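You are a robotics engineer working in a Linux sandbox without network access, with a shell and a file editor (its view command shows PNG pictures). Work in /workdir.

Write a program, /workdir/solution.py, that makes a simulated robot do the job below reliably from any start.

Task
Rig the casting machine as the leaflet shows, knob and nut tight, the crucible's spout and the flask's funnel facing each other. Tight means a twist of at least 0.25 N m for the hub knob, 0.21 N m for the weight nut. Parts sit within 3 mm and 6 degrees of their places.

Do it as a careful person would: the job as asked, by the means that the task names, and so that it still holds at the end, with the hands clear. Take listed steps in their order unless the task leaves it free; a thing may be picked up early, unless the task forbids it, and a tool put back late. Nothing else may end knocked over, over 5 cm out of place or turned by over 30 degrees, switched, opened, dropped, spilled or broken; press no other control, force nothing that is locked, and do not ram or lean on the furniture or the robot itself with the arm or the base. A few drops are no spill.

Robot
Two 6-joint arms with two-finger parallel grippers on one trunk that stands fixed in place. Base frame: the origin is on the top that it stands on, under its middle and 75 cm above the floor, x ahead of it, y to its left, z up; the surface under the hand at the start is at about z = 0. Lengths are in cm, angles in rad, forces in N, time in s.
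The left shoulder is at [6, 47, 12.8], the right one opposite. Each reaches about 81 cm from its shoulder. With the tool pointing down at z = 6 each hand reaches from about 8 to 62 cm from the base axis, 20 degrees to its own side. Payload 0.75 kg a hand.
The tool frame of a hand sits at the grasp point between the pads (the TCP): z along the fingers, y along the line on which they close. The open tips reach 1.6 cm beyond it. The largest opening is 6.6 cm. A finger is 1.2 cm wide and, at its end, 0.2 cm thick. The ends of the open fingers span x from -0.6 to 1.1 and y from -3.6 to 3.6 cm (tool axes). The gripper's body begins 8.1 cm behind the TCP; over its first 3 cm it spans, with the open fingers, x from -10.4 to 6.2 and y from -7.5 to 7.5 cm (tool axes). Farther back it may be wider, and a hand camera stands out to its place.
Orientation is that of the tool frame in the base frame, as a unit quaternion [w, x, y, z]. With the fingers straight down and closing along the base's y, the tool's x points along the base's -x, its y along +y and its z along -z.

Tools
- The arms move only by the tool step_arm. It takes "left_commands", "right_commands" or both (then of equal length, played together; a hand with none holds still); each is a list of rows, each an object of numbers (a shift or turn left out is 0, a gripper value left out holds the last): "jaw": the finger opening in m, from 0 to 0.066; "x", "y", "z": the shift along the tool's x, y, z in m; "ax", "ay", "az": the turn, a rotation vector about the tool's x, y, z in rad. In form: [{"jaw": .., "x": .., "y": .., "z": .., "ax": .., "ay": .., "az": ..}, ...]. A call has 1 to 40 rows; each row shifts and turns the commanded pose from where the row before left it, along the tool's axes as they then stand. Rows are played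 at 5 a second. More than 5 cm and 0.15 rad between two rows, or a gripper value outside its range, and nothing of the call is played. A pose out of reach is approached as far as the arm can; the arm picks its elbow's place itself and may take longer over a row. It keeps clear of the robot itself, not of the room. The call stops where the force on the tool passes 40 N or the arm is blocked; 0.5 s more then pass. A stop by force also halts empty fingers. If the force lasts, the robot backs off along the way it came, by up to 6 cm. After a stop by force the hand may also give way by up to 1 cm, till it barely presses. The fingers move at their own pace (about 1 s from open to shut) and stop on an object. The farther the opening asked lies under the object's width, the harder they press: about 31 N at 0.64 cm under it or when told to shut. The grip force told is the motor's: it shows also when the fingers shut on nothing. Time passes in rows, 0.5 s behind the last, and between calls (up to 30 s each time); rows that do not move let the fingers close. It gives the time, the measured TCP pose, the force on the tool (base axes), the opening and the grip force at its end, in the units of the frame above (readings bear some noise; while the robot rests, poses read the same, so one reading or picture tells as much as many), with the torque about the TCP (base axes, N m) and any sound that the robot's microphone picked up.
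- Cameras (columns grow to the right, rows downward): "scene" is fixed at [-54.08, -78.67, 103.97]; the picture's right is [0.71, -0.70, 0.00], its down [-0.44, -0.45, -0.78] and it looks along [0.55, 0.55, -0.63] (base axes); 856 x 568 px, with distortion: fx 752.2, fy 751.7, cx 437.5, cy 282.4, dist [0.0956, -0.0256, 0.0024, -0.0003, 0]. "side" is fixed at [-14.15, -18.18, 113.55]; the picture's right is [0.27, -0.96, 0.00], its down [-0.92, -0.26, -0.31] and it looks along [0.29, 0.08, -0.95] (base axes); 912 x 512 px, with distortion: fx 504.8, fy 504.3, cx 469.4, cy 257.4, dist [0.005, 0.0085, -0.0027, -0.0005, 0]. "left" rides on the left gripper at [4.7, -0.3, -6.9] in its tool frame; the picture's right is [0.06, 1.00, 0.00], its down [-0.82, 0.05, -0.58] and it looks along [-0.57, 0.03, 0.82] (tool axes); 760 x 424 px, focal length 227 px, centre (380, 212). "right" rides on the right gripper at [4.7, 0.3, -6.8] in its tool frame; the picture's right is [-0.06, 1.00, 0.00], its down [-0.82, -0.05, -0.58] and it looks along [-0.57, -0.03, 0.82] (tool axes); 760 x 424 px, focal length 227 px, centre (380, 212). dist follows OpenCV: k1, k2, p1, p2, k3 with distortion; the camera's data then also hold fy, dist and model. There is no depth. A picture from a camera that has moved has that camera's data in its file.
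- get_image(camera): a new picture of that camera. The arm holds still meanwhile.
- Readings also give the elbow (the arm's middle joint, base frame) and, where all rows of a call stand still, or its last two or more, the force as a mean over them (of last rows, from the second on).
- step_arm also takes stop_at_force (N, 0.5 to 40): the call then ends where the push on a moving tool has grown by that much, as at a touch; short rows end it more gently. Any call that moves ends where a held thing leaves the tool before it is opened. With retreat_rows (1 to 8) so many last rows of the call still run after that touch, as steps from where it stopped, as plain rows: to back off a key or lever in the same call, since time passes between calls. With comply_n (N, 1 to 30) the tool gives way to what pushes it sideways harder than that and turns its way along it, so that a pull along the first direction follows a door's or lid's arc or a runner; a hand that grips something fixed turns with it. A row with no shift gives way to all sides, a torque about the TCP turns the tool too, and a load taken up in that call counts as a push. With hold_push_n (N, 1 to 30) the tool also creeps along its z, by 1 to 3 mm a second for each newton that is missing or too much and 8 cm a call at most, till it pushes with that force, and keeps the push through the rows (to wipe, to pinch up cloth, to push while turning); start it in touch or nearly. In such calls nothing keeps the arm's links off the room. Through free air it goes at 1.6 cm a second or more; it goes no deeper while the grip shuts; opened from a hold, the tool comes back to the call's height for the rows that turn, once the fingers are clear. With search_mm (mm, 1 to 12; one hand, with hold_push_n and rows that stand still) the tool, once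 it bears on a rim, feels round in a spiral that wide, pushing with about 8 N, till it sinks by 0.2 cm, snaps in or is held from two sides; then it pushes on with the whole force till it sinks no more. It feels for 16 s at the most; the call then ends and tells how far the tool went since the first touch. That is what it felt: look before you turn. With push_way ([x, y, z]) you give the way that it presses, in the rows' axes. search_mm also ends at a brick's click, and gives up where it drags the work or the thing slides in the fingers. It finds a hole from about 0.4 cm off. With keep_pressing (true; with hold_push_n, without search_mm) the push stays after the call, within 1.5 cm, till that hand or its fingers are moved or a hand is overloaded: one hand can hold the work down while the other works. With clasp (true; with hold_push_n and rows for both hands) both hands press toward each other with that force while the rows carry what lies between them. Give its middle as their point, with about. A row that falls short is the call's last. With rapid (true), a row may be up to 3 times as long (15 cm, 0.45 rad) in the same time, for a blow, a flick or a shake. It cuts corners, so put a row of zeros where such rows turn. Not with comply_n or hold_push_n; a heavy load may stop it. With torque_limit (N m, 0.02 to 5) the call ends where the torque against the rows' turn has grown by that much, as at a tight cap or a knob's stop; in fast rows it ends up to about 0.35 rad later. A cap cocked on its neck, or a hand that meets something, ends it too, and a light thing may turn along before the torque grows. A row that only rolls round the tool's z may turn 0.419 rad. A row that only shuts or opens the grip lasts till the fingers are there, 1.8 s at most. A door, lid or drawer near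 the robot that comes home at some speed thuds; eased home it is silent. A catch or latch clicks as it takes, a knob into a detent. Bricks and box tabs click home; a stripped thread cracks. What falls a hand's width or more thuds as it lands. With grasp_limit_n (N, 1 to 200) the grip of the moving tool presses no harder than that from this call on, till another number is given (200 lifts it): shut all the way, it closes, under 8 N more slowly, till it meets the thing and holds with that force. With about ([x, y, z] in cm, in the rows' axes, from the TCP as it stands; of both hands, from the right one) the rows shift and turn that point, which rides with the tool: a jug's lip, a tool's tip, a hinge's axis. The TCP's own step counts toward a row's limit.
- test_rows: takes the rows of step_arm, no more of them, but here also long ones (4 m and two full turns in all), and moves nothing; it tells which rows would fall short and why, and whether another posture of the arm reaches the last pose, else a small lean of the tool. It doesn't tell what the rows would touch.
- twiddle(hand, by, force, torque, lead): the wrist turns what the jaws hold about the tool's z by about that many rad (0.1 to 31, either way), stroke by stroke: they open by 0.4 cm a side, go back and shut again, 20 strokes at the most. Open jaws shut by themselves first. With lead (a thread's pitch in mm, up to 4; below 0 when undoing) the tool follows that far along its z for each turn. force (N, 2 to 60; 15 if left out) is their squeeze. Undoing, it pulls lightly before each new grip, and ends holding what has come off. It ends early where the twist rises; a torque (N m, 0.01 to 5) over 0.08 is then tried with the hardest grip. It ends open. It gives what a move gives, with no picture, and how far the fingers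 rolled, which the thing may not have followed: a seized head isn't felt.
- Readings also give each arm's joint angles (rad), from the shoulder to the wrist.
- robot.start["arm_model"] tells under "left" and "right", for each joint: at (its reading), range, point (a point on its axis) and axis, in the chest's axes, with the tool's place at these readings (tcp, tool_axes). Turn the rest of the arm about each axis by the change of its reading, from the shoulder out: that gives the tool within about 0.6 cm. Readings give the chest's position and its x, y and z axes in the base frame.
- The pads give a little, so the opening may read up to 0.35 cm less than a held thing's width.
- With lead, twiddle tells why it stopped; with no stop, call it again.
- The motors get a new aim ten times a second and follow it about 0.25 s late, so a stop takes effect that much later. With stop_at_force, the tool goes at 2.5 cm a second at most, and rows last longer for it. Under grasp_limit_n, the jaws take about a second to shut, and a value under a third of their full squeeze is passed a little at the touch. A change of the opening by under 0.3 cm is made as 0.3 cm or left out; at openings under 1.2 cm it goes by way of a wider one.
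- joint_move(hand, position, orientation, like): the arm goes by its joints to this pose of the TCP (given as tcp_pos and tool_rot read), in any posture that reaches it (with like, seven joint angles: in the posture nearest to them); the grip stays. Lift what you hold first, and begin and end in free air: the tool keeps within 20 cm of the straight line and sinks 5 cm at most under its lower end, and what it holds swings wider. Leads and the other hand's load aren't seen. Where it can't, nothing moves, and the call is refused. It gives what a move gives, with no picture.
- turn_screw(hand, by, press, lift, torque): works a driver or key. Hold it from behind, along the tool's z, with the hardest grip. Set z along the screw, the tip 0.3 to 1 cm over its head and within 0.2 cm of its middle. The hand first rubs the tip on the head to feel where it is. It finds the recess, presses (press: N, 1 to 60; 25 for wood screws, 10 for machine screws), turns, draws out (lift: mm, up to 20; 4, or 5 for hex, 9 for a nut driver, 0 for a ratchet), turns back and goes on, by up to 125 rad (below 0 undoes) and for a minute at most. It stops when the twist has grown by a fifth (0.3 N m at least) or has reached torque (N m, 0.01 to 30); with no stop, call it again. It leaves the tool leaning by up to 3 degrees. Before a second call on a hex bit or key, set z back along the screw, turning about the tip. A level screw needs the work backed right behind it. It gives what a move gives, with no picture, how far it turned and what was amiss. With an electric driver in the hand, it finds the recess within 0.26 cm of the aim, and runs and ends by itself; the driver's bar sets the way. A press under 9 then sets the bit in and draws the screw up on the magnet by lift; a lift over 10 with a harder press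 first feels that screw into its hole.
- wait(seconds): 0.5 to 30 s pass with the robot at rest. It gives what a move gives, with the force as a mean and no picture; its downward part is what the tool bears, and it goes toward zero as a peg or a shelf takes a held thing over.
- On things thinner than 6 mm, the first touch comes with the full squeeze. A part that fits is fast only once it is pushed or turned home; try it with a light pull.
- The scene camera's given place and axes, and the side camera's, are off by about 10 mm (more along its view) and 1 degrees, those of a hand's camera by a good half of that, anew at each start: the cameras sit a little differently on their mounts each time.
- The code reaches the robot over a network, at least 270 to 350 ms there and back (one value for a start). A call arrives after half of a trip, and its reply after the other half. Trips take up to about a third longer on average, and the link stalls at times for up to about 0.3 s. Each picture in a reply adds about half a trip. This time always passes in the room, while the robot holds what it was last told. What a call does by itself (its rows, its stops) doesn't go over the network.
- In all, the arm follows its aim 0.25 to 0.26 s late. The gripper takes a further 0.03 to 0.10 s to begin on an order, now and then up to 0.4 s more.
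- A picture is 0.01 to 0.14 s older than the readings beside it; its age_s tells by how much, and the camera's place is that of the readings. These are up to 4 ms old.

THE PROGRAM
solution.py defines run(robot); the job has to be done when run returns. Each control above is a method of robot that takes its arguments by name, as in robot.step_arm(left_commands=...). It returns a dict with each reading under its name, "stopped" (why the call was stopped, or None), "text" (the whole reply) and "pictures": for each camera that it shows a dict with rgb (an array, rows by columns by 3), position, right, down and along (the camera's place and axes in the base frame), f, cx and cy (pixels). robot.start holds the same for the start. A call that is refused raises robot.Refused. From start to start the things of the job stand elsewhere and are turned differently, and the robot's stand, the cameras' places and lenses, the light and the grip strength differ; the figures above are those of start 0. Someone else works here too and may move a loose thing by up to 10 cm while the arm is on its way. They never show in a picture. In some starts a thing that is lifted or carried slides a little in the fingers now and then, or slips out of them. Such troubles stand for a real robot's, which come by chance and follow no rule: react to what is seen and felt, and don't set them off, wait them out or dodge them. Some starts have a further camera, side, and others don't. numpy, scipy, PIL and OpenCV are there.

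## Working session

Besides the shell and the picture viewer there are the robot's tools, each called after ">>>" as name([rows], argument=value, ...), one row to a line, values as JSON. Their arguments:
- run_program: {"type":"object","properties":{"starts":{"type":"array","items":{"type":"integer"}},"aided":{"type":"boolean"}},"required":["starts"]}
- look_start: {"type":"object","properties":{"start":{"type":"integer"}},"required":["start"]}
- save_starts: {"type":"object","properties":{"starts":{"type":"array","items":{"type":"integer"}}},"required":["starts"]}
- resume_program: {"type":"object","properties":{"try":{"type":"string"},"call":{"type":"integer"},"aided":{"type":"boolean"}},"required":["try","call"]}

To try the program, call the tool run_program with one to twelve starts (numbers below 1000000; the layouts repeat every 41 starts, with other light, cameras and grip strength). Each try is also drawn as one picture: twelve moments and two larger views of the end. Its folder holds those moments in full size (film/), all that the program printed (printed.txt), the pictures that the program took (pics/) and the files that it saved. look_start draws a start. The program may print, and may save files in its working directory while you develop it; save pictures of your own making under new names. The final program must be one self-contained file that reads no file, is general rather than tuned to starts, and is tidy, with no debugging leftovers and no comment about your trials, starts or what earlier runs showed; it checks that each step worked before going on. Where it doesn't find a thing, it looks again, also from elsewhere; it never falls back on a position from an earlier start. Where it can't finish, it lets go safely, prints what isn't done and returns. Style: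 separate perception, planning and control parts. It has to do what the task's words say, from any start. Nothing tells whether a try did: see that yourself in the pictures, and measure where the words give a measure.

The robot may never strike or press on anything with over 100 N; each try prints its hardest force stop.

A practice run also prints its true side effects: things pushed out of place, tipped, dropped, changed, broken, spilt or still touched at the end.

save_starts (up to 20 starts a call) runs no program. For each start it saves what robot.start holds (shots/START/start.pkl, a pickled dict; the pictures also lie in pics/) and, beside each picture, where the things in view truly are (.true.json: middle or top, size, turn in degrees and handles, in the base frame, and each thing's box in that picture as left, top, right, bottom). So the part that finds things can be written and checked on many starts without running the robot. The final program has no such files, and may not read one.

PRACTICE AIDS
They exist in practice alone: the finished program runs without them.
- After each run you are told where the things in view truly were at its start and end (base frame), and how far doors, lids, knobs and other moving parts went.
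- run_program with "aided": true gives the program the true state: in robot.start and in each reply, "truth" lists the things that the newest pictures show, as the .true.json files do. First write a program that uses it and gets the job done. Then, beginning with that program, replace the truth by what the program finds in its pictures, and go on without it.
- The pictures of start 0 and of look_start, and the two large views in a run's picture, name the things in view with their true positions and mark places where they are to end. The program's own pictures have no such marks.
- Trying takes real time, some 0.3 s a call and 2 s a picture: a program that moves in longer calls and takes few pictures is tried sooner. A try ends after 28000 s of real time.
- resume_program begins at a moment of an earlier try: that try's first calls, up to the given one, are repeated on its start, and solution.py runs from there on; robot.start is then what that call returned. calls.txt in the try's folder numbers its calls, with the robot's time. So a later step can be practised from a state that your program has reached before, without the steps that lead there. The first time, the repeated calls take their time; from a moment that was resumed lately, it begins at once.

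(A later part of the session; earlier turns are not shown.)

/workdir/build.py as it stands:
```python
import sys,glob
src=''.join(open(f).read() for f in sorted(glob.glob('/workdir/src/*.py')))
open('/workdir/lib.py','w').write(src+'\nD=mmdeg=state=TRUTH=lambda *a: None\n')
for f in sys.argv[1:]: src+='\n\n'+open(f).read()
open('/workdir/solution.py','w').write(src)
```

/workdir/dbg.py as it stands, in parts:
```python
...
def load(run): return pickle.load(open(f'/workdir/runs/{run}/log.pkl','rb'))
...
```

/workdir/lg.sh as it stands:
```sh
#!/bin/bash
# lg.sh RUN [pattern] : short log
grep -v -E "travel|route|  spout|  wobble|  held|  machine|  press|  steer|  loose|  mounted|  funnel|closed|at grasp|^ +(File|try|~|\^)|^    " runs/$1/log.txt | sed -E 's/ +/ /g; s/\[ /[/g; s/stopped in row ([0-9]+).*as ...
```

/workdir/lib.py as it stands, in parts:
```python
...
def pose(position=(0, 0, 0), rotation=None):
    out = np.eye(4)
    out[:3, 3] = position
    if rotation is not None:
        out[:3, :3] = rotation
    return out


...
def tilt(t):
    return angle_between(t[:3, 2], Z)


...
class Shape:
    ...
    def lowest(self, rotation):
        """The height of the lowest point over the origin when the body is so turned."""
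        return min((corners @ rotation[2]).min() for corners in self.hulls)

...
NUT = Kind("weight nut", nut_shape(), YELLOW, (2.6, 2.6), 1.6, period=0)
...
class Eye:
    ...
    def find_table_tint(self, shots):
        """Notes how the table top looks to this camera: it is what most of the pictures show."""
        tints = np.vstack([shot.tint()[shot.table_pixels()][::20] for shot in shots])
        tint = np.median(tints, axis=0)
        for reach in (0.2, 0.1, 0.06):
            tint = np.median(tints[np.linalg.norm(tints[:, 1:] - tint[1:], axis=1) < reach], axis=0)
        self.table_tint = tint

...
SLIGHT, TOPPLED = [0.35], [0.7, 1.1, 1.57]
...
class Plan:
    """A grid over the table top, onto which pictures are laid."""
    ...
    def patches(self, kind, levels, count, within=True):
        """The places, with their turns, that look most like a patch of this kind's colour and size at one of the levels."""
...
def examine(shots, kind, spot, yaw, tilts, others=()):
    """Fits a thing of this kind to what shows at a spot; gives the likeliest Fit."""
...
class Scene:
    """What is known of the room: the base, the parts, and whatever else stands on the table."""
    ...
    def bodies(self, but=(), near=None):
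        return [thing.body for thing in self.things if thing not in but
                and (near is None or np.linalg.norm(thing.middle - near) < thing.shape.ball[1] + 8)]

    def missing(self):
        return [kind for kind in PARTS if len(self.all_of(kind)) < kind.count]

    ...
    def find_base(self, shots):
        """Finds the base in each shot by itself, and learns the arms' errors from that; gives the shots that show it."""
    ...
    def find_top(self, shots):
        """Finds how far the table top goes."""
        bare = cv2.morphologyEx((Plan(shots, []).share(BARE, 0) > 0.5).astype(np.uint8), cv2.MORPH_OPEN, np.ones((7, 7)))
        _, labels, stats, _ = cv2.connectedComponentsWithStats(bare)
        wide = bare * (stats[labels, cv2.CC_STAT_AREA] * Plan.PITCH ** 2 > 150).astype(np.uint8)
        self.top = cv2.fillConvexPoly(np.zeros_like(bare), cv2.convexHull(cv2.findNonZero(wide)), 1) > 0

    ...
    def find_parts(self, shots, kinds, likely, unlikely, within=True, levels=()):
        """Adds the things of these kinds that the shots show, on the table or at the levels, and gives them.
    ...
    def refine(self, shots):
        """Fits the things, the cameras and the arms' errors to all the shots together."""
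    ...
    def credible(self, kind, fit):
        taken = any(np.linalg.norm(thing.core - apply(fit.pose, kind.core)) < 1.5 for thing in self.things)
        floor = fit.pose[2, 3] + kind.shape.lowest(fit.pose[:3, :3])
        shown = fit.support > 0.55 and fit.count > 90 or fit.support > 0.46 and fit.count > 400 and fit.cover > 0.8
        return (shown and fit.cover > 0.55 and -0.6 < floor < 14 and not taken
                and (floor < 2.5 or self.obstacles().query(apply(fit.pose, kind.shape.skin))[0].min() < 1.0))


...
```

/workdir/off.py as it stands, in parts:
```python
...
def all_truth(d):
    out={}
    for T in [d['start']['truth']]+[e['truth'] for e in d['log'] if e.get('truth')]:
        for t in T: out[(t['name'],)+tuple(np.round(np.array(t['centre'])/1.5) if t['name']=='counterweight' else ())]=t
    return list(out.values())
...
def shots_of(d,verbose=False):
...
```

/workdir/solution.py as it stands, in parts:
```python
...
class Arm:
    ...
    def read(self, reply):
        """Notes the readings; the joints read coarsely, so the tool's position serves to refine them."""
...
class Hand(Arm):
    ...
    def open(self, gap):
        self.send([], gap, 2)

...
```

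```bash
cd /workdir && cat src/g_track.py src/e_scene.py; cat src/c_models.py
```

```text
def slid_along(view, shape, fit, others):
    """A fit of a long thing, or a clearly better one that has it lie elsewhere along its own length."""
    guess = slide([view], shape, fit.pose, lattice((11, 0.3, 0.3), 0.15, fit.pose[:3, :3]), others)[0]
    other = fit_edges([view], shape, guess, [0.3] * 3 + [0.05] * 3, others, (5, 3, 2))
    return other if other.support > fit.support + 0.08 and evidence(other) > evidence(fit) else fit


def fit_loose(scene, thing, shot, reach):
    """Fits a thing that is known to within reach, and notes its pose if it is still there."""
    others, lean = scene.bodies(but=[thing], near=thing.middle), 0.1 if tilt(thing.pose) > 0.02 else 0.01
    guess = slide([shot], thing.shape, thing.pose, lattice((reach, reach, reach / 2), reach / 8), others)[0]
    fit = fit_edges([shot], thing.shape, guess, [reach / 2, reach / 2, reach / 4, lean, lean, 0.1], others, (5, 3, 2),
                    prior=thing.pose, about=thing.core)
    fit.cover = cover([shot], thing.kind, fit.pose, others)
    D("  loose", thing.kind.name, "sup %.2f cov %.2f n %d" % (fit.support, fit.cover, fit.count), mmdeg(difference(fit.pose, thing.pose)))
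    if fit.support < 0.45 or fit.cover < 0.4 or fit.count < 30:
        return False
    if thing.kind is BAR and slid_along(shot, thing.shape, fit, others) is not fit:
        return False
    if thing.kind is CRUCIBLE and np.linalg.norm(difference(find_spout([shot], fit.pose, others), fit.pose)) > 0.25:
        return False
    thing.pose = fit.pose
    return True


def fit_held(scene, thing, shot, holds, known):
    """A held thing's pose in the tool's frame; it was at one of holds, but may have slid or swung between the pads.

    known tells whether that hold was itself found in a picture.
    """
    view, shape, pinch = shot.from_tool(), thing.shape, np.array([PAD, 0, 1.0])
    others = [(body, inverse(shot.tool) @ where) for body, where in scene.bodies([thing], near=shot.tool[:3, 3])]
    sigma, reaches = ([0.03] * 3 + [0.01] * 3, (3, 2)) if known else ([0.15, 0.08, 0.1, 0.02, 0.05, 0.03], (7, 4, 2))
    steady = max((fit_edges([view], shape, hold, sigma, others, reaches, about=pinch) for hold in holds), key=evidence)
    swings = [pose(pinch, turn(angle * Y)) @ pose(-pinch) @ holds[-1] for angle in np.arange(-0.6, 0.61, 0.1)]
    trials = [slide([view], shape, guess, lattice((1.2, 0.1, 1.2), 0.08), others, min(steady.count / 2, 60)) for guess in swings]
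    moved = max((fit_edges([view], shape, guess, [0.3, 0.05, 0.3, 0.02, 0.2, 0.03], others, (4, 3, 2), about=pinch)
                 for guess, _ in sorted(trials, key=lambda trial: -trial[1])[:3]), key=evidence)
    D("  held sup %.2f n %d" % (steady.support, steady.count), mmdeg(difference(steady.pose, holds[0])), "moved %.2f n %d" % (moved.support, moved.count), mmdeg(difference(moved.pose, holds[0])))
    doubt = 0.08 + 0.1 * min(np.linalg.norm(difference(moved.pose, steady.pose)[:3]) / 0.3, 1)
    fit = moved if evidence(moved) > evidence(steady) + doubt * steady.count + 3 else steady
    return slid_along(view, shape, fit, others) if thing.kind is BAR and fit.support < 0.7 else fit


def fit_machine(scene, shot, shaky=False):
    """Moves the machine to where this shot shows its base and arm, or else its other parts; tells whether it does.

    shaky tells that the casting arm may have moved on the hub.
    """
    machine, bar, believed = [scene.base, *scene.mounted.values()], scene.mounted.get(STEPS[0]), shot.camera
    shot.sigma = np.array([0.2] * 3 + [0.005] * 3)
    for frame in (machine[:2], machine):
        for thing in frame:
            shift, lean = (1e-3, 1e-4) if thing is scene.base else (0.07, 0.025) if shaky and thing is bar else (0.01, 0.002)
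            thing.expect(*[shift] * 3, *[lean] * 3)
        matches = adjust([shot], frame, [], (9, 5, 3, 2), [thing for thing in scene.things if thing not in frame and thing.may_show_in(shot)])
        support = sum(match.support(thing.pose) * match.count for thing, match in matches) / max(sum(m.count for _, m in matches), 60)
        change, shot.camera = believed @ inverse(shot.camera), believed
        D("  machine %.2f" % support, [(m.count, round(m.support(t.pose), 2)) for t, m in matches], mmdeg(difference(change @ machine[0].pose, machine[0].pose)), mmdeg(difference(bar.pose, bar.expected)) if bar else "")
        if support > 0.4:
            for thing in machine:
                thing.pose = change @ thing.pose
            return True
    return False


def fit_mounted(scene, thing, shots, place):
    """Fits a part that was let go at or over its place; tells whether it shows there."""
    others = scene.bodies(but=[thing], near=thing.middle)
    guesses = [place, thing.pose, slide(shots, thing.shape, place, lattice((0.4, 0.4, 2), 0.08) + [0, 0, 1.5], others)[0]]
    fits = [fit_edges(shots, thing.shape, guess, [0.15, 0.15, 0.15, 0.05, 0.05, 0.05], others, (5, 3, 2)) for guess in guesses]
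    fit = max(fits, key=lambda found: found.support + 0.04 * (found is fits[0]))
    fit.cover = cover(shots, thing.kind, fit.pose, others)
    D("  mounted", thing.kind.name, "cov %.2f" % fit.cover, [("%.2f" % f.support, f.count, mmdeg(difference(f.pose, place))) for f in fits])
    if fit.support < 0.47 or fit.cover < 0.3:
        return False
    thing.pose = find_spout(shots, fit.pose, others) if thing.kind is CRUCIBLE else fit.pose
    return True


def find_funnel(scene, flask, shot):
    """Turns the flask's pose so that its funnel is at -x, if the shot shows either end; the other end is plain."""
    way = np.sign((shot.camera[:3, 3] - flask.core) @ flask.pose[:3, 0])
    spots = lattice((0, 1.9, 1.9), 0.15)
    spots = spots[np.linalg.norm(spots, axis=1) < 1.9]
    points = apply(flask.pose, spots + way * FLASK_END * X)
    shown = shot.inside(shot.pixel(points)) & ~shot.hidden(points, scene.bodies(but=[flask]))
    if shown.mean() < 0.7 or way * unit(shot.camera[:3, 3] - points.mean(axis=0)) @ flask.pose[:3, 0] < 0.35:
        return False
    light, ramp = np.log(shot.light(shot.pixel(points[shown])[None])[0].mean(axis=1) + 0.005), spots[shown] + X
    roughness = np.std(light - ramp @ np.linalg.lstsq(ramp, light, rcond=None)[0])
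    D("  funnel", way, "%.3f" % roughness, shown.mean())
    if 0.1 < roughness < 0.15:
        return False
    if (roughness > 0.15) == (way > 0):
        flask.pose = flask.pose @ pose(rotation=turn(np.pi * Z))
    return True


class Thing:
    """One body in the room: its pose, and what is expected of that pose."""

    def __init__(self, kind, where):
        self.kind, self.shape, self.pose = kind, kind.shape, where
        lean = 0.3 if tilt(where) > 0.005 else 0.005
        self.ends_known = kind is not FLASK
        self.expected, self.sigma = where, np.array([3, 3, 3, lean, lean, 0.3])

    @property
    def body(self):
        return self.shape, self.pose

    @property
    def core(self):
        return apply(self.pose, self.kind.core)

    @property
    def middle(self):
        return apply(self.pose, self.shape.ball[0])

    def may_show_in(self, view):
        depth, radius = view.depth(self.middle), self.shape.ball[1]
        return (depth > -radius / 2 and np.linalg.norm(self.middle - view.camera[:3, 3]) < 45 + radius
                and view.inside(view.pixel(self.middle), -view.f * radius / max(depth, 1)))

    def expect(self, *sigma):
        self.expected, self.sigma = self.pose, np.array(sigma, float)

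    def prior(self):
        return self.sigma, difference(self.expected, self.pose)

    def nudge(self, change):
        self.pose = nudged(self.pose, change)


# ======================================================================================
# What the things look like
#
# Each body's origin is the middle of its underside. The machine's x axis runs from the
# spindle toward the flask, and every part's x axis lies that way once it is mounted.
# ======================================================================================

HUB_TOP, SPINDLE_TOP = 6.2, 9.6
SOCKET, SOCKET_TOP = np.array([5.19, -3.65]), 3.55
BAR_THICKNESS, BAR_BALANCE, DRIVE_PIN = 1.2, 3.0, -2.5
STUD, STUD_TOP = -11.5, 6.8
CARRIAGE_AT, CRADLE_AT, PLATE_AT, PIN_SPREAD = 7.2, 14.2, 17.3, 1.4
CARD_SLOPE, CARD_HEIGHT = 3.0, 27.0
FLASK_END, PAD = 2.745, 0.35
THREAD = 0.15 / (2 * np.pi)
ALONG_X = turn(Y * np.pi / 2)


def base_shape():
    s = Shape(0.2)
    s.lathe([(7.6, 0), (7.6, 0.58)], rims=(0, 1))
    s.lathe([(5.04, 0.58), (4.86, 4.0), (4.5, 4.7), (3.8, 5.0)], limbs=(0,))
    s.lathe([(3.18, 5.0), (3.18, HUB_TOP - 0.13), (3.05, HUB_TOP)], rims=(1,))
    s.lathe([(0.49, HUB_TOP), (0.49, SPINDLE_TOP - 0.1), (0.39, SPINDLE_TOP)], rims=(2,), limbs=(0,))
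    s.lathe([(0.27, HUB_TOP), (0.27, 7.0)], pose([DRIVE_PIN, 0, 0]), rims=(0,), limbs=(0,))
    socket = pose([*SOCKET, 0])
    s.lathe([(0.9, 0.58), (0.9, SOCKET_TOP)], socket, rims=(1,), limbs=(0,), hollows=[s.bore(0.475, 1, SOCKET_TOP, socket)])
    s.circle(0.475, SOCKET_TOP, socket)
    for angle in np.radians([-90, -135, 135, 45]):
        s.circle(0.42, 0.78, pose([6.5 * np.cos(angle), 6.5 * np.sin(angle), 0]))
    return s


def bar_shape():
    s, t, drive = Shape(0.2), BAR_THICKNESS, pose([DRIVE_PIN, 0, 0])
    _, top = s.block((-14.2, -1.81, 0), (PLATE_AT + 0.5, 1.81, t), [s.bore(0.51, 0, t), s.bore(0.31, 0, t, drive)])
    for i in (0, 2, 3):
        s.line(top[i], top[(i + 1) % 4])
    s.circle(0.51, t)
    s.circle(0.31, t, drive)
    bottom, top = s.block((PLATE_AT - 0.03, -2.68, t), (PLATE_AT + 0.48, 2.68, 7.37))
    s.loop(top)
    for a, b in zip(bottom, top):
        s.line(a, b)
    s.lathe([(0.39, t), (0.39, STUD_TOP - 0.08), (0.31, STUD_TOP)], pose([STUD, 0, 0]), rims=(0, 2), limbs=(0,))
    for x in np.add.outer([CARRIAGE_AT, CRADLE_AT], [-PIN_SPREAD, PIN_SPREAD]).flat:
        s.lathe([(0.285, t), (0.285, t + 0.8)], pose([x, 0, 0]), rims=(0,), limbs=(0,))
    return s


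def ring_shape(profile, hole, rims, limbs=(0,), boss=None):
    s, height = Shape(), profile[-1][1]
    s.lathe(profile, rims=rims, limbs=limbs, hollows=[s.bore(hole, 0, height)])
    s.circle(hole, height)
    if boss:
        s.lathe([(boss, 0), (boss, profile[0][1])], rims=(0,), limbs=(0,), hollows=[s.bore(hole, 0, height)])
    return s


def washer_shape():
    return ring_shape([(1.49, 0), (1.49, 0.78), (1.47, 0.8)], 0.57, rims=(2,), limbs=())


def weight_shape():
    return ring_shape([(2.28, 0.05), (2.28, 1.3), (2.24, 1.38)], 0.49, rims=(0, 2))


def knob_shape():
    return ring_shape([(2.0, 0.85), (2.0, 2.05), (1.86, 2.2)], 0.68, rims=(0, 1, 2), boss=1.15)


def nut_shape():
    return ring_shape([(1.48, 0.52), (1.48, 1.55), (1.45, 1.6)], 0.44, rims=(0, 2), boss=0.88)


def carriage_shape():
    s, holes = Shape(), [pose([x, 0, 0]) for x in (-PIN_SPREAD, PIN_SPREAD)]
    bottom, top = s.block((-2.4, -2.4, 0), (2.4, 2.4, 0.9), [s.bore(0.35, 0, 0.9, hole) for hole in holes])
    s.box_edges(bottom, top)
    for hole in holes:
        s.circle(0.35, 0.9, hole)
    s.lathe([(2.22, 0.9), (2.22, 1.77), (2.19, 1.8)], rims=(1,), limbs=(0,), hollows=[s.bore(1.8, 0.9, 1.8)])
    s.circle(1.8, 1.8)
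    return s


def cradle_shape():
    s, holes = Shape(), [pose([x, 0, 0]) for x in (-PIN_SPREAD, PIN_SPREAD)]
    s.block((-2.4, -2.6, 0), (2.4, 2.6, 0.9), [s.bore(0.355, 0, 0.9, hole) for hole in holes])
    for hole in holes:
        s.circle(0.355, 0.9, hole)
    section = np.array([(-2.6, 0), (-2.6, 2.7), (-0.82, 0.9), (0.82, 0.9), (2.6, 2.7), (2.6, 0)])
    for way in (-1, 1):
        s.solid(np.array([(x, way * y, z) for x in (-2.4, 2.4) for y, z in ((0.82, 0.9), (2.6, 0.9), (2.6, 2.7))]))
    s.box_edges(np.c_[np.full(6, -2.4), section], np.c_[np.full(6, 2.4), section])
    return s


def flask_shape():
    s = Shape()
    s.lathe([(2.49, -FLASK_END), (2.49, FLASK_END)], pose(rotation=ALONG_X), rims=(0, 1), limbs=(0,))
    return s


def with_spout(s):
    s.lathe([(0.69, 2.3), (0.69, 3.82)], pose([0, 0, 2.82], ALONG_X), rims=(1,), limbs=(0,))
    return s


def crucible_shape():
    s = Shape()
    well = [s.turned([(1.28, 0.68), (2.04, 3.71)], outer=True)]
    s.lathe([(1.57, 0), (1.9, 2.5)], rims=(0,), limbs=(0,), hollows=well)
    s.lathe([(1.9, 2.5), (2.43, 3.67), (2.35, 3.7)], rims=(1,), hollows=well)
    s.circle(2.03, 3.7)
    s.circle(1.28, 0.68)
    return with_spout(s)


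def rod_shape():
    s = Shape()
    s.lathe([(0.7, 7.7), (0.7, 9.82), (0.55, 10)], rims=(0, 1), limbs=(0,))
    s.lathe([(0.4, 0.1), (0.4, 7.7)], rims=(0,), limbs=(0,))
    s.lathe([(0.3, 0), (0.4, 0.1)])
    return s


def finger_edges(gap):
    """The fingers' sharp outline, in the tool's frame."""
    s = Shape()
    for way in (-1, 1):
        front, back, outer, heel, shin = ([x, way * (gap / 2 + y), z] for x, y, z in (
            (0.865, 0, 1.6), (-0.105, 0, 1.6), (0.865, 0.13, 1.6), (-2.66, 0.72, -5.4), (1.78, 2.225, -3.0)))
        s.line(front, back)
        s.line(back, heel)
        s.line(outer, shin)
    return s


@functools.lru_cache(maxsize=8)
def finger_solids(gap):
    """The fingers, a little enlarged, as far as they block the hand camera's view."""
    blade = [(0.95, -0.06, 1.68), (-0.19, -0.06, 1.68), (0.95, 0.2, 1.68), (-0.19, 0.2, 1.68),
             (-2.76, 0.62, -5.4), (2.3, 0.5, -5.4), (2.4, 3.4, -5.4), (-2.76, 3.4, -5.4)]
    root = [(x, y, z) for y in (0.55, 3.4) for x, z in ((0.4, -3), (1.9, -3.2), (2.5, -3.8), (2.8, -4.6), (2.8, -9),
                                                        (-2.8, -9), (-2.8, -5.5))]
    s = Shape()
    for way in (-1, 1):
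        for corners in (blade, root):
            s.solid((np.array(corners) + [0, gap / 2, 0]) * [1, way, 1])
    return s


def finger_sweep(width, gap):
    """The room that the fingers take as they open from width to gap."""
    s = Shape()
    for way in (-1, 1):
        s.solid(np.array([(x, way * y, z) for back, front, thick, z in ((-0.15, 0.92, 0.2, 1.6), (-1.85, 1.9, 2.3, -3))
                          for x in (back, front) for y in (width / 2, gap / 2 + thick)]))
        s.block((-3.3, way * (width / 2), -8), (2.7, way * (gap / 2 + 2.5), -3))
    return s


def hand_shape():
    """The gripper behind its fingers: rail, camera, the bracket opposite to it, and wrist."""
    s = Shape()
    s.block((-3, -7.5, -11), (2.8, 7.5, -7.9))
    s.block((2, -1.3, -10), (6.5, 1.3, -6.8))
    s.solid(np.array([(x, y, z) for x, z in ((-2, -7.9), (-10.6, -9.8), (-10.6, -16), (-2, -16)) for y in (-3, 3)]))
    s.block((-3.5, -3.5, -24), (3.5, 3.5, -11))
    return s


HAND, SPOUT = hand_shape(), with_spout(Shape())
SEEN, BARE, WOOD, RED, GREEN, BLUE, YELLOW, GREY, PALE, DARK = 1 << np.arange(10, dtype=np.uint16)


class Kind:
    """A sort of thing.

    colour is the flag that most of it shows, patch the length and width that it covers at the height
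    level when it stands on the table, period the turn about its z after which it looks the same, and
    steepest the tilt up to which it is sought.
    """

    def __init__(self, name, shape, colour, patch, level, period=2 * np.pi, steepest=4.0, count=1):
        self.name, self.shape, self.colour, self.patch, self.level = name, shape, colour, patch, level
        self.period, self.steepest, self.count = period, steepest, count
        self.core = shape.hulls[0].mean(axis=0)


BASE = Kind("base", base_shape(), GREEN, (13, 13), 0.6)
BAR = Kind("casting arm", bar_shape(), GREY, (30, 3.5), 1.5, steepest=0)
WASHER = Kind("washer", washer_shape(), PALE, (2.6, 2.6), 1.2, period=0, steepest=1.6)
KNOB = Kind("hub knob", knob_shape(), DARK, (3.6, 3.6), 2.0, period=0)
WEIGHT = Kind("weight", weight_shape(), RED, (4, 4), 1.4, period=0, steepest=1.6, count=3)
NUT = Kind("weight nut", nut_shape(), YELLOW, (2.6, 2.6), 1.6, period=0)
CARRIAGE = Kind("carriage", carriage_shape(), BLUE, (4.6, 4.6), 1.2, period=np.pi)
CRADLE = Kind("cradle", cradle_shape(), DARK, (4.8, 4.8), 1.4, period=np.pi)
FLASK = Kind("flask", flask_shape(), GREY, (5, 5), 2.8, period=np.pi, steepest=1.6)
CRUCIBLE = Kind("crucible", crucible_shape(), GREY, (4.2, 4.2), 3.0)
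ROD = Kind("stop rod", rod_shape(), YELLOW, (1.4, 1.4), 9.8, period=0, steepest=1.6)
PARTS = BAR, WEIGHT, CARRIAGE, ROD, NUT, CRUCIBLE, CRADLE, KNOB, FLASK, WASHER
```

```bash
cd /workdir && cat > /tmp/n6.py <<'E'
from off import *
import lib
d=load('010_start6'); eyes,shots=shots_of(d); T=all_truth(d)
for E in eyes.values(): E.find_table_tint([v for v in shots if v.eye is E])
S=Scene(list(eyes.values())); sh=S.find_base(shots); S.find_top(shots)
S.find_parts(shots,S.missing(),SLIGHT,[]); S.refine(shots)
print([k.name for k in S.missing()],[t for t in T if 'nut' in t['name']][0]['centre'])
for spot,yaw in Plan(shots,S.things).patches(NUT,[NUT.level],6,S.top):
    for tl in ([0],SLIGHT,TOPPLED,SLIGHT+TOPPLED):
        f=examine(shots,NUT,spot,0,tl,S.bodies(near=spot))
        print(spot,tl,'%.2f %.2f %d'%(f.support,f.cover,f.count),f.pose[:3,3].round(1),'%.2f'%tilt(f.pose),S.credible(NUT,f),'floor %.2f'%(f.pose[2,3]+NUT.shape.lowest(f.pose[:3,:3])))
E
./py /tmp/n6.py
```

```text
['weight nut'] [19.7, 41.2, 1.3]
[20.  41.   1.6] [0] 0.31 0.62 283 [19.4 41.1  0.4] 0.00 False floor 0.41
[20.  41.   1.6] [0.35] 0.40 0.72 284 [20.6 40.8  0.4] 0.55 False floor -0.03
[20.  41.   1.6] [0.7, 1.1, 1.57] 0.54 0.75 214 [20.9 39.9  1.7] 1.03 False floor 0.73
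[20.  41.   1.6] [0.35, 0.7, 1.1, 1.57] 0.54 0.75 214 [20.9 39.9  1.7] 1.03 False floor 0.73
[ 39.  -75.5   1.6] [0] 0.45 0.30 187 [ 38.8 -74.6   0.2] 0.00 False floor 0.25
[ 39.  -75.5   1.6] [0.35] 0.49 0.38 131 [ 39.5 -75.5   1.8] 0.34 False floor 1.52
[ 39.  -75.5   1.6] [0.7, 1.1, 1.57] 0.62 0.15 145 [ 39.3 -76.    2.1] 1.22 False floor 0.93
[ 39.  -75.5   1.6] [0.35, 0.7, 1.1, 1.57] 0.62 0.15 145 [ 39.3 -76.    2.1] 1.22 False floor 0.93
[ 31.  -43.5   1.6] [0] 0.24 0.15 280 [ 29.9 -43.6   0.6] 0.00 False floor 0.64
[ 31.  -43.5   1.6] [0.35] 0.27 0.17 277 [ 29.9 -44.1  -0. ] 0.37 False floor -0.33
[ 31.  -43.5   1.6] [0.7, 1.1, 1.57] 0.37 0.04 229 [ 28.8 -45.2   2.2] 1.55 False floor 0.80
[ 31.  -43.5   1.6] [0.35, 0.7, 1.1, 1.57] 0.37 0.04 229 [ 28.8 -45.2   2.2] 1.55 False floor 0.80
[ 35.5 -43.5   1.6] [0] 0.27 0.10 223 [ 36.5 -43.7   0.5] 0.00 False floor 0.52
[ 35.5 -43.5   1.6] [0.35] 0.38 0.00 183 [ 36.8 -45.5   0.9] 0.00 False floor 0.92
[ 35.5 -43.5   1.6] [0.7, 1.1, 1.57] 0.32 0.00 182 [ 35.7 -44.8   1.8] 0.96 False floor 0.91
[ 35.5 -43.5   1.6] [0.35, 0.7, 1.1, 1.57] 0.38 0.00 183 [ 36.8 -45.5   0.9] 0.00 False floor 0.92
[31.  30.5  1.6] [0] 0.11 0.34 353 [31.6 30.9  0.4] 0.00 False floor 0.44
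[31.  30.5  1.6] [0.35] 0.11 0.36 361 [30.6 30.5  0.7] 0.00 False floor 0.67
[31.  30.5  1.6] [0.7, 1.1, 1.57] 0.25 0.15 351 [32.1 28.   1.4] 1.43 False floor 0.01
[31.  30.5  1.6] [0.35, 0.7, 1.1, 1.57] 0.25 0.15 351 [32.1 28.   1.4] 1.43 False floor 0.01
[ 35.  -49.    1.6] [0] 0.26 0.03 272 [ 36.4 -47.9   1.1] 0.00 False floor 1.09
[ 35.  -49.    1.6] [0.35] 0.29 0.04 270 [ 36.4 -48.    1. ] 0.25 False floor 0.81
[ 35.  -49.    1.6] [0.7, 1.1, 1.57] 0.40 0.01 243 [ 37.3 -47.8   1.7] 1.56 False floor 0.28
[ 35.  -49.    1.6] [0.35, 0.7, 1.1, 1.57] 0.40 0.01 243 [ 37.3 -47.8   1.7] 1.56 False floor 0.28
```

```bash
cd /workdir && python3 build.py x_dev.py && ls resume.txt; python3 -c "import ast;ast.parse(open('solution.py').read())"
```

```text
ls: cannot access 'resume.txt': No such file or directory
```

>>> run_program(starts=[6,7,9,15,16,17,18,19], aided=true)

```text
start 6: the program ran to its end; ended at 3098 s after 1030 calls; force stops 0; side effects: none; picture: runs/031_start6/film.png
truly, at the start (base frame, cm): casting arm middle [21.3, 1.3, 4.5], turned 54.0 degrees; thick washer middle [37.2, 14.9, 0.9], turned 18.0 degrees; counterweight middle [47.4, 13.4, 0.7], turned 24.0 degrees; counterweight middle [33.7, 21.8, 0.7], turned 169.0 degrees; counterweight middle [45.1, 22.6, 0.7], turned -80.0 degrees; stop rod middle [42.9, 41.8, 6.0], turned -81.0 degrees; flask cradle middle [11.8, -24.4, 1.4], turned -107.0 degrees; plaster flask middle [40.2, -30.2, 2.5], turned 47.0 degrees; crucible carriage middle [45.2, -13.5, 0.9], turned 15.0 degrees; crucible middle [25.6, -33.7, 1.9], turned 163.0 degrees; hub knob middle [10.0, 34.2, 1.1], turned -150.0 degrees; weight nut middle [19.7, 41.2, 1.3], turned -94.0 degrees; stepped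 stick middle [37.0, -46.5, 8.0], turned -90.0 degrees; flask chock middle [34.5, -18.0, 1.2], turned -90.0 degrees; arm rest middle [22.4, 5.0, 0.6], turned -95.0 degrees; end knob middle [29.5, -46.5, 2.0], turned -90.0 degrees
truly, at the end (base frame, cm): casting arm middle [37.5, 4.7, 9.9], turned -90.0 degrees; thick washer middle [37.5, 6.5, 7.8], turned 175.0 degrees; counterweight middle [37.5, 18.0, 9.5], turned 52.0 degrees; counterweight middle [37.6, 17.9, 10.9], turned 58.0 degrees; counterweight middle [37.5, 18.0, 8.1], turned 113.0 degrees; stop rod middle [42.9, 41.8, 6.0], turned -81.0 degrees; flask cradle middle [11.8, -24.4, 1.4], turned -107.0 degrees; plaster flask middle [40.2, -30.2, 2.5], turned 47.0 degrees; crucible carriage middle [45.2, -13.5, 0.9], turned 15.0 degrees; crucible middle [25.6, -33.7, 1.9], turned 163.0 degrees; hub knob middle [37.5, 6.5, 9.3], turned -167.0 degrees; weight nut middle [19.7, 41.2, 1.3], turned -94.0 degrees; stepped stick middle [37.0, -46.5, 8.0], turned -90.0 degrees; end knob middle [29.5, -46.5, 2.0], turned -90.0 degrees; stick board middle [33.5, -46.5, 1.0], turned -90.0 degrees; weight board middle [33.6, 36.8, 1.5], turned -81.0 degrees
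Trouble: the left arm was held up (stopped in row 7 (left hand): the held thing left the tool; the commanded pose is now the measured one)
Trouble: the fingers do not get down to the weight nut
Trouble: the fingers do not get down to the weight nut
Trouble: the fingers do not get down to the weight nut
Trouble: the fingers do not get down to the weight nut
Trouble: the fingers do not get down to the weight nut
Trouble: the fingers do not get down to the weight nut
Not mounted: weight nut, carriage, cradle, flask, crucible, stop rod
calls 1030 cpu 195 MB 322

start 7: the program ran to its end; ended at 2106 s after 926 calls; force stops 0; side effects: none; picture: runs/031_start7/film.png
truly, at the start (base frame, cm): casting arm middle [15.2, 16.2, 3.7], turned 83.0 degrees; thick washer middle [62.3, 23.5, 0.4], turned -58.0 degrees; counterweight middle [44.5, 8.3, 0.7], turned 168.0 degrees; counterweight middle [40.3, 40.0, 0.7], turned -142.0 degrees; counterweight middle [36.7, 20.2, 1.7], turned 46.0 degrees; stop rod middle [45.5, 27.0, 6.0], turned -90.0 degrees; flask cradle middle [19.9, -36.1, 1.4], turned -2.0 degrees; plaster flask middle [29.1, -14.9, 2.5], turned -177.0 degrees; crucible carriage middle [43.0, -15.9, 0.9], turned 45.0 degrees; crucible middle [35.2, -38.9, 1.9], turned -157.0 degrees; hub knob middle [25.3, 33.8, 1.1], turned 180.0 degrees; weight nut middle [28.2, 18.4, 1.8], turned 37.0 degrees; flask chock middle [34.5, -28.0, 1.2], turned -90.0 degrees; weight board middle [35.5, 23.5, 1.5], turned -90.0 degrees; arm rest middle [17.1, -1.7, 0.6], turned -99.0 degrees; casting machine leaflet middle [61.9, -3.5, 13.3], turned -90.0 degrees
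truly, at the end (base frame, cm): casting arm middle [37.5, -5.3, 9.9], turned -89.0 degrees; thick washer middle [37.5, -3.5, 7.8], turned -6.0 degrees; counterweight middle [37.3, 8.0, 10.9], turned 158.0 degrees; counterweight middle [37.3, 8.0, 9.5], turned 175.0 degrees; counterweight middle [37.4, 8.0, 8.1], turned -8.0 degrees; stop rod middle [33.9, -8.7, 5.8], turned 8.0 degrees; flask cradle middle [37.7, -17.6, 8.7], turned 91.0 degrees; plaster flask middle [37.7, -17.9, 11.0], turned -89.0 degrees; crucible carriage middle [37.7, -10.6, 8.3], turned -89.0 degrees; crucible middle [37.7, -11.3, 10.1], turned -87.0 degrees; hub knob middle [37.5, -3.5, 9.3], turned -109.0 degrees; weight nut middle [37.4, 8.0, 12.4], turned -69.0 degrees; stepped stick middle [37.0, -56.5, 8.0], turned -90.0 degrees; end knob middle [29.5, -56.5, 2.0], turned -90.0 degrees; stick board middle [33.5, -56.5, 1.0], turned -90.0 degrees; flask chock middle [34.5, -28.0, 1.2], turned -90.0 degrees
The machine is rigged.
calls 926 cpu 71 MB 303

start 9: the program ran to its end; ended at 2154 s after 953 calls; force stops 0; side effects: none; picture: runs/031_start9/film.png
truly, at the start (base frame, cm): casting arm middle [28.5, -1.3, 4.5], turned -111.0 degrees; thick washer middle [13.2, 1.9, 0.4], turned -117.0 degrees; counterweight middle [14.7, 23.7, 0.7], turned 170.0 degrees; counterweight middle [32.1, 18.8, 1.7], turned -165.0 degrees; counterweight middle [39.2, 37.5, 0.7], turned 0.0 degrees; stop rod middle [45.5, 27.0, 6.0], turned -90.0 degrees; flask cradle middle [42.6, -15.4, 1.4], turned 79.0 degrees; plaster flask middle [26.5, -26.6, 2.5], turned -160.0 degrees; crucible carriage middle [43.1, -26.6, 0.9], turned -87.0 degrees; crucible middle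 [14.0, -21.4, 1.9], turned -52.0 degrees; hub knob middle [42.7, 9.7, 1.1], turned -131.0 degrees; weight nut middle [23.3, 35.5, 0.8], turned 44.0 degrees; flask chock middle [34.5, -28.0, 1.2], turned -90.0 degrees; arm rest middle [22.9, -3.5, 0.6], turned -90.0 degrees; weight board middle [35.5, 23.5, 1.5], turned -90.0 degrees; casting machine leaflet middle [59.9, -8.3, 13.3], turned -94.0 degrees
truly, at the end (base frame, cm): casting arm middle [37.5, -5.3, 9.9], turned -90.0 degrees; thick washer middle [37.6, -3.5, 7.8], turned -160.0 degrees; counterweight middle [37.5, 7.9, 8.1], turned -141.0 degrees; counterweight middle [37.5, 7.9, 9.5], turned -81.0 degrees; counterweight middle [37.5, 8.0, 10.9], turned -152.0 degrees; stop rod middle [33.9, -8.7, 5.8], turned -57.0 degrees; flask cradle middle [37.6, -17.7, 8.8], turned 90.0 degrees; plaster flask middle [37.6, -17.9, 11.0], turned -90.0 degrees; crucible carriage middle [37.6, -10.7, 8.3], turned 90.0 degrees; crucible middle [37.6, -11.4, 10.2], turned -88.0 degrees; hub knob middle [37.5, -3.5, 9.3], turned 21.0 degrees; weight nut middle [37.5, 8.0, 12.4], turned 123.0 degrees; stepped stick middle [37.0, -56.5, 8.0], turned -90.0 degrees; end knob middle [29.5, -56.5, 2.0], turned -90.0 degrees; stick board middle [33.5, -56.5, 1.0], turned -90.0 degrees; flask chock middle [34.5, -28.0, 1.2], turned -90.0 degrees
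Trouble: the left arm was held up (stopped in row 11 (left hand): the held thing left the tool; the commanded pose is now the measured one)
Trouble: the right arm was held up (stopped in row 6 (right hand): the held thing left the tool; the commanded pose is now the measured one)
The machine is rigged.
calls 953 cpu 67 MB 264

start 15: the program ran to its end; ended at 2289 s after 974 calls; force stops 0; side effects: none; picture: runs/031_start15/film.png
truly, at the start (base frame, cm): casting arm middle [15.5, -0.9, 3.7], turned -93.0 degrees; thick washer middle [18.6, 28.1, 0.4], turned -31.0 degrees; counterweight middle [54.7, 23.0, 0.7], turned -166.0 degrees; counterweight middle [9.0, 22.5, 0.7], turned -78.0 degrees; counterweight middle [44.6, 5.1, 0.7], turned 65.0 degrees; stop rod middle [44.9, 20.8, 6.0], turned -90.0 degrees; flask cradle middle [41.6, -16.5, 1.4], turned 165.0 degrees; plaster flask middle [25.1, -19.2, 2.5], turned -165.0 degrees; crucible carriage middle [23.6, -38.4, 0.9], turned 147.0 degrees; crucible middle [38.9, -36.8, 1.9], turned 138.0 degrees; hub knob middle [32.4, 40.1, 1.1], turned -27.0 degrees; weight nut middle [34.3, 9.2, 1.4], turned -4.0 degrees; flask chock middle [34.5, -28.0, 1.2], turned -90.0 degrees; arm rest middle [21.3, -2.7, 0.6], turned -99.0 degrees; weight board middle [34.9, 17.3, 1.5], turned -90.0 degrees; stepped stick middle [37.0, -56.5, 8.0], turned -90.0 degrees
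truly, at the end (base frame, cm): casting arm middle [37.5, -5.3, 9.9], turned -89.0 degrees; thick washer middle [37.5, -3.4, 7.8], turned -9.0 degrees; counterweight middle [37.4, 8.0, 10.9], turned -143.0 degrees; counterweight middle [37.5, 8.0, 9.5], turned 4.0 degrees; counterweight middle [37.4, 8.0, 8.1], turned -158.0 degrees; stop rod middle [33.9, -8.7, 5.8], turned -4.0 degrees; flask cradle middle [37.7, -17.7, 8.7], turned 91.0 degrees; plaster flask middle [37.7, -17.9, 11.0], turned -89.0 degrees; crucible carriage middle [37.6, -10.6, 8.3], turned -89.0 degrees; crucible middle [37.6, -11.3, 10.1], turned -89.0 degrees; hub knob middle [37.5, -3.5, 9.3], turned -29.0 degrees; weight nut middle [37.4, 8.0, 12.4], turned -47.0 degrees; stepped stick middle [37.0, -56.5, 8.0], turned -90.0 degrees; end knob middle [29.5, -56.5, 2.0], turned -90.0 degrees; stick board middle [33.5, -56.5, 1.0], turned -90.0 degrees; flask chock middle [34.5, -28.0, 1.2], turned -90.0 degrees
The machine is rigged.
calls 974 cpu 75 MB 267

start 16: the program ran to its end; ended at 247 s after 86 calls; force stops 0; side effects: none; picture: runs/031_start16/film.png
truly, at the start (base frame, cm): casting arm middle [47.2, 9.6, 4.0], turned 99.0 degrees; thick washer middle [15.7, -3.6, 0.4], turned 99.0 degrees; counterweight middle [36.9, 42.6, 0.7], turned 177.0 degrees; counterweight middle [31.6, 18.5, 0.7], turned 169.0 degrees; counterweight middle [23.9, 18.3, 1.5], turned 128.0 degrees; stop rod middle [45.5, 37.0, 6.0], turned -90.0 degrees; flask cradle middle [32.1, -5.2, 1.4], turned 169.0 degrees; plaster flask middle [44.6, -12.7, 2.5], turned 26.0 degrees; crucible carriage middle [19.7, -35.0, 0.9], turned -123.0 degrees; crucible middle [15.9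, -23.0, 1.9], turned -153.0 degrees; hub knob middle [30.0, 50.0, 1.1], turned -36.0 degrees; weight nut middle [58.9, 32.4, 0.8], turned 5.0 degrees; arm rest middle [23.0, 6.5, 0.6], turned -90.0 degrees; flask chock middle [34.5, -18.0, 1.2], turned -90.0 degrees; weight board middle [35.5, 33.5, 1.5], turned -90.0 degrees; casting machine leaflet middle [61.9, 6.5, 13.3], turned -90.0 degrees
truly, at the end (base frame, cm): casting arm middle [47.0, 9.7, 4.0], turned 97.0 degrees; thick washer middle [15.7, -3.6, 0.4], turned 99.0 degrees; counterweight middle [36.9, 42.6, 0.7], turned 177.0 degrees; counterweight middle [31.6, 18.5, 0.7], turned 169.0 degrees; counterweight middle [23.9, 18.3, 1.5], turned 128.0 degrees; stop rod middle [45.5, 37.0, 6.0], turned -90.0 degrees; flask cradle middle [32.1, -5.2, 1.4], turned 169.0 degrees; plaster flask middle [47.8, -22.9, 2.5], turned 1.0 degrees; crucible carriage middle [19.7, -35.0, 0.9], turned -123.0 degrees; crucible middle [15.9, -23.0, 1.9], turned -153.0 degrees; hub knob middle [30.0, 50.0, 1.1], turned -36.0 degrees; weight nut middle [58.9, 32.4, 0.8], turned 5.0 degrees; stepped stick middle [37.0, -46.5, 8.0], turned -90.0 degrees; end knob middle [29.5, -46.5, 2.0], turned -90.0 degrees; stick board middle [33.5, -46.5, 1.0], turned -90.0 degrees; weight board middle [35.5, 33.5, 1.5], turned -90.0 degrees
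Trouble: the left arm has no free way
Trouble: the left arm has no free way
Trouble: the left arm has no free way
Trouble: the left arm has no free way
Not mounted: casting arm, washer, hub knob, weight, weight, weight, weight nut, carriage, cradle, flask, crucible, stop rod
calls 86 cpu 37 MB 265

start 17: the program ran to its end; ended at 3828 s after 1287 calls; force stops 0; side effects: none; picture: runs/031_start17/film.png
truly, at the start (base frame, cm): casting arm middle [23.6, 8.6, 4.7], turned -98.0 degrees; thick washer middle [42.7, 52.8, 0.4], turned -128.0 degrees; counterweight middle [7.4, 19.6, 0.7], turned -141.0 degrees; counterweight middle [25.6, 29.3, 0.7], turned -92.0 degrees; counterweight middle [37.1, 23.1, 0.7], turned 107.0 degrees; stop rod middle [40.5, 42.0, 6.0], turned -90.0 degrees; flask cradle middle [22.1, -22.7, 1.4], turned 140.0 degrees; plaster flask middle [11.5, -19.2, 2.5], turned 63.0 degrees; crucible carriage middle [38.3, -5.3, 0.9], turned -155.0 degrees; crucible middle [32.9, -24.2, 1.9], turned -61.0 degrees; hub knob middle [4.9, 28.0, 1.1], turned 17.0 degrees; weight nut middle [52.9, 39.5, 0.8], turned -144.0 degrees; flask chock middle [29.5, -13.0, 1.2], turned -90.0 degrees; casting machine leaflet middle [54.7, 9.8, 13.3], turned -91.0 degrees; arm rest middle [18.0, 11.5, 0.6], turned -90.0 degrees; stepped stick middle [32.0, -41.5, 8.0], turned -90.0 degrees
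truly, at the end (base frame, cm): casting arm middle [32.5, 9.7, 9.9], turned -90.0 degrees; thick washer middle [32.5, 11.5, 7.8], turned -84.0 degrees; counterweight middle [32.7, 23.0, 10.9], turned 66.0 degrees; counterweight middle [32.6, 23.0, 9.5], turned 84.0 degrees; counterweight middle [32.6, 23.0, 8.1], turned -78.0 degrees; stop rod middle [40.5, 42.0, 6.0], turned -90.0 degrees; flask cradle middle [22.1, -22.7, 1.4], turned 140.0 degrees; plaster flask middle [11.5, -19.2, 2.5], turned 63.0 degrees; crucible carriage middle [19.7, -13.2, 0.9], turned -59.0 degrees; crucible middle [32.9, -24.2, 1.9], turned -61.0 degrees; hub knob middle [32.5, 11.5, 9.3], turned 173.0 degrees; weight nut middle [32.6, 23.0, 12.4], turned 162.0 degrees; stepped stick middle [32.0, -41.5, 8.0], turned -90.0 degrees; end knob middle [24.5, -41.5, 2.0], turned -90.0 degrees; stick board middle [28.5, -41.5, 1.0], turned -90.0 degrees; weight board middle [30.5, 38.5, 1.5], turned -90.0 degrees
Trouble: the left arm was held up (stopped in row 6 (left hand): the held thing left the tool; the commanded pose is now the measured one)
Trouble: the fingers do not hold the weight nut squarely
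Trouble: the left arm was held up (stopped in row 7 (left hand): the held thing left the tool; the commanded pose is now the measured one)
Not mounted: weight nut, carriage, cradle, flask, crucible, stop rod
calls 1287 cpu 182 MB 256

start 18: the program ran to its end; ended at 2269 s after 988 calls; force stops 0; side effects: none; picture: runs/031_start18/film.png
truly, at the start (base frame, cm): casting arm middle [21.2, 6.9, 4.9], turned -92.0 degrees; thick washer middle [38.4, 19.9, 0.4], turned 98.0 degrees; counterweight middle [54.0, 43.9, 0.7], turned -1.0 degrees; counterweight middle [10.4, 7.3, 0.7], turned 11.0 degrees; counterweight middle [30.8, 22.5, 0.7], turned 98.0 degrees; stop rod middle [44.6, 37.0, 6.0], turned -92.0 degrees; flask cradle middle [31.5, -9.5, 1.4], turned -82.0 degrees; plaster flask middle [45.0, -12.2, 2.5], turned -94.0 degrees; crucible carriage middle [22.8, -28.2, 0.9], turned 149.0 degrees; crucible middle [43.8, -31.9, 1.9], turned -26.0 degrees; hub knob middle [39.5, 39.3, 2.1], turned -107.0 degrees; weight nut middle [14.6, 33.8, 0.8], turned 19.0 degrees; flask chock middle [34.5, -18.0, 1.2], turned -90.0 degrees; arm rest middle [21.2, 6.9, 0.6], turned -92.0 degrees; stepped stick middle [37.0, -46.5, 8.0], turned -90.0 degrees; end knob middle [29.5, -46.5, 2.0], turned -90.0 degrees
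truly, at the end (base frame, cm): casting arm middle [37.5, 4.7, 9.9], turned -90.0 degrees; thick washer middle [37.5, 6.4, 7.8], turned -68.0 degrees; counterweight middle [37.7, 18.0, 8.1], turned -7.0 degrees; counterweight middle [37.6, 18.0, 10.9], turned 113.0 degrees; counterweight middle [37.7, 18.0, 9.5], turned 173.0 degrees; stop rod middle [33.9, 1.3, 5.8], turned -8.0 degrees; flask cradle middle [37.4, -7.7, 8.7], turned -91.0 degrees; plaster flask middle [37.4, -7.9, 11.0], turned -91.0 degrees; crucible carriage middle [37.5, -0.6, 8.3], turned 90.0 degrees; crucible middle [37.5, -1.3, 10.1], turned -90.0 degrees; hub knob middle [37.5, 6.5, 9.3], turned 144.0 degrees; weight nut middle [37.6, 18.0, 12.4], turned 108.0 degrees; stepped stick middle [37.0, -46.5, 8.0], turned -90.0 degrees; end knob middle [29.5, -46.5, 2.0], turned -90.0 degrees; stick board middle [33.5, -46.5, 1.0], turned -90.0 degrees; weight board middle [34.4, 33.8, 1.5], turned -92.0 degrees
Trouble: the left arm was held up (stopped in row 5 (left hand): the held thing left the tool; the commanded pose is now the measured one)
Trouble: the left arm was held up (stopped in row 5 (left hand): the held thing left the tool; the commanded pose is now the measured one)
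The machine is rigged.
calls 988 cpu 71 MB 264

start 19: the program ran to its end; ended at 1872 s after 776 calls; force stops 0; side effects: none; picture: runs/031_start19/film.png
truly, at the start (base frame, cm): casting arm middle [16.4, 11.3, 4.7], turned -73.0 degrees; thick washer middle [19.5, 48.4, 0.4], turned 156.0 degrees; counterweight middle [38.2, 52.0, 1.7], turned -168.0 degrees; counterweight middle [30.4, 30.0, 0.7], turned -86.0 degrees; counterweight middle [46.9, 45.5, 1.7], turned -102.0 degrees; stop rod middle [45.7, 52.1, 6.0], turned -80.0 degrees; flask cradle middle [44.2, -4.3, 1.4], turned -174.0 degrees; plaster flask middle [34.5, -17.4, 2.5], turned -24.0 degrees; crucible carriage middle [18.2, -18.5, 0.9], turned 160.0 degrees; crucible middle [21.5, -27.1, 1.9], turned 144.0 degrees; hub knob middle [39.1, 26.5, 1.1], turned 155.0 degrees; weight nut middle [47.1, 31.2, 0.8], turned 120.0 degrees; flask chock middle [34.5, -8.0, 1.2], turned -90.0 degrees; arm rest middle [16.0, 24.2, 0.6], turned -91.0 degrees; casting machine leaflet middle [61.5, 15.1, 13.3], turned -92.0 degrees; stepped stick middle [37.0, -36.5, 8.0], turned -90.0 degrees
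truly, at the end (base frame, cm): casting arm middle [37.5, 14.7, 9.9], turned -91.0 degrees; thick washer middle [37.6, 16.5, 7.8], turned 51.0 degrees; counterweight middle [37.7, 28.0, 9.5], turned -145.0 degrees; counterweight middle [37.7, 28.0, 10.9], turned 37.0 degrees; counterweight middle [37.6, 28.1, 8.1], turned 125.0 degrees; stop rod middle [45.7, 52.1, 6.0], turned -80.0 degrees; flask cradle middle [37.3, 2.4, 8.8], turned 89.0 degrees; plaster flask middle [37.3, 3.4, 11.0], turned -91.0 degrees; crucible carriage middle [37.4, 9.3, 8.3], turned -91.0 degrees; crucible middle [21.5, -27.1, 1.9], turned 144.0 degrees; hub knob middle [37.5, 16.5, 9.3], turned 33.0 degrees; weight nut middle [37.6, 28.0, 12.4], turned -30.0 degrees; flask chock middle [34.5, -8.0, 1.2], turned -90.0 degrees; casting machine leaflet middle [61.5, 15.1, 13.3], turned -92.0 degrees; stepped stick middle [37.0, -36.5, 8.0], turned -90.0 degrees; weight board middle [36.5, 46.8, 1.5], turned -80.0 degrees
              ~~~~~~^~~~~~~~
TypeError: ufunc 'bitwise_and' not supported for the input types, and the inputs could not be safely coerced to any supported types according to the casting rule ''safe''

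calls 776 cpu 76 MB 263
```

```bash
cd /workdir; tail -32 runs/031_start19/log.txt | cut -c1-220; echo; ./lg.sh 031_start16 200 | tail -20; grep route runs/031_start16/log.txt | tail -8
```

```text
    try: main(PROXY)
         ~~~~^^^^^^^
  File "solution.py", line 2439, in main
    job.work()
    ~~~~~~~~^^
  File "solution.py", line 2419, in work
    self.attempt(self.advance, step)
    ~~~~~~~~~~~~^^^^^^^^^^^^^^^^^^^^
  File "solution.py", line 2405, in attempt
    return action(*arguments)
  File "solution.py", line 2366, in advance
    return self.tell_ends(thing)
           ~~~~~~~~~~~~~~^^^^^^^
  File "solution.py", line 2305, in tell_ends
    return self.lose(flask)
           ~~~~~~~~~^^^^^^^
  File "solution.py", line 2314, in lose
    self.search(thing.kind, thing.core)
    ~~~~~~~~~~~^^^^^^^^^^^^^^^^^^^^^^^^
  File "solution.py", line 2290, in search
    found = [self.verify(thing) for thing in self.scene.find_parts(shots[:6], [kind], SLIGHT + [np.pi], TOPPLED + [2.0, 2.5], within, levels)]
                                             ~~~~~~~~~~~~~~~~~~~~~^^^^^^^^^^^^^^^^^^^^^^^^^^^^^^^^^^^^^^^^^^^^^^^^^^^^^^^^^^^^^^^^^^^^^^^^^^^
  File "solution.py", line 1226, in find_parts
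    for spot, yaw in Plan(shots, self.things).patches(kind, [kind.level, *levels], wanted + 5, self.top & within):
                     ~~~~~~~~~~~~~~~~~~~~~~~~~~~~~~~~^^^^^^^^^^^^^^^^^^^^^^^^^^^^^^^^^^^^^^^^^^^^^^^^^^^^^^^^^^^^
  File "solution.py", line 1008, in patches
    shares, responses = [self.share(kind.colour, z) for z in levels], []
                         ~~~~~~~~~~^^^^^^^^^^^^^^^^
  File "solution.py", line 1001, in share
    return (((flags & colour) > 0).sum(axis=0) / ((flags > 0).sum(axis=0) + 0.25)).astype(np.float32)
              ~~~~~~^~~~~~~~
TypeError: ufunc 'bitwise_and' not supported for the input types, and the inputs could not be safely coerced to any supported types according to the casting rule ''safe''

[36] missing []
[36] rescue flask 9.9 4.3 flask
[36] ===== casting arm : flask cost 4.3 (1, 1, 0) None [47.5 -23.5 2.49] [44.33 -13.04 2.47] tilt 0.01
[53] ===== casting arm : casting arm cost 14.5 (0, 12, 12) None [59.62 41.88 0. ] [46.52 7.36 0.38] tilt 0.23
[62] TROUBLE the left arm has no free way ['gap 3.59/34 F [0.2 0.2 -6.2] Tz 0.02 j5 -1.07', 'gap 6.59/0 F [-0.1 0. -1.1] Tz -0.07 j5 0.04']
[64] TROUBLE the left arm has no free way ['gap 3.59/32 F [0.1 0. -6. ] Tz -0.02 j5 -1.05', 'gap 6.59/0 F [-0.1 0. -1.1] Tz -0.07 j5 0.04']
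[66] TROUBLE the left arm has no free way ['gap 3.59/32 F [0.1 0.4 -6. ] Tz -0.01 j5 -1.04', 'gap 6.59/0 F [-0.1 0. -1.1] Tz -0.07 j5 0.04']
[68] TROUBLE the left arm has no free way ['gap 3.59/33 F [0.2 -0.1 -6.2] Tz 0.00 j5 -1.04', 'gap 6.59/0 F [-0.1 0. -1.1] Tz -0.07 j5 0.04']
[44] route 0.24 12 [ 47.58 -23.53   5.77]
[53] route 0.00 15 [ 28. -45.  30.]
[54] route 0.00 18 [46.53 14.3   9.27]
[62] route inf None [57.23 44.1   4.33]
[64] route inf None [57.23 44.1   4.33]
[66] route inf None [57.23 44.1   4.33]
[68] route inf None [57.23 44.1   4.33]
[85] route 0.00 19 [28. 45. 30.]
```

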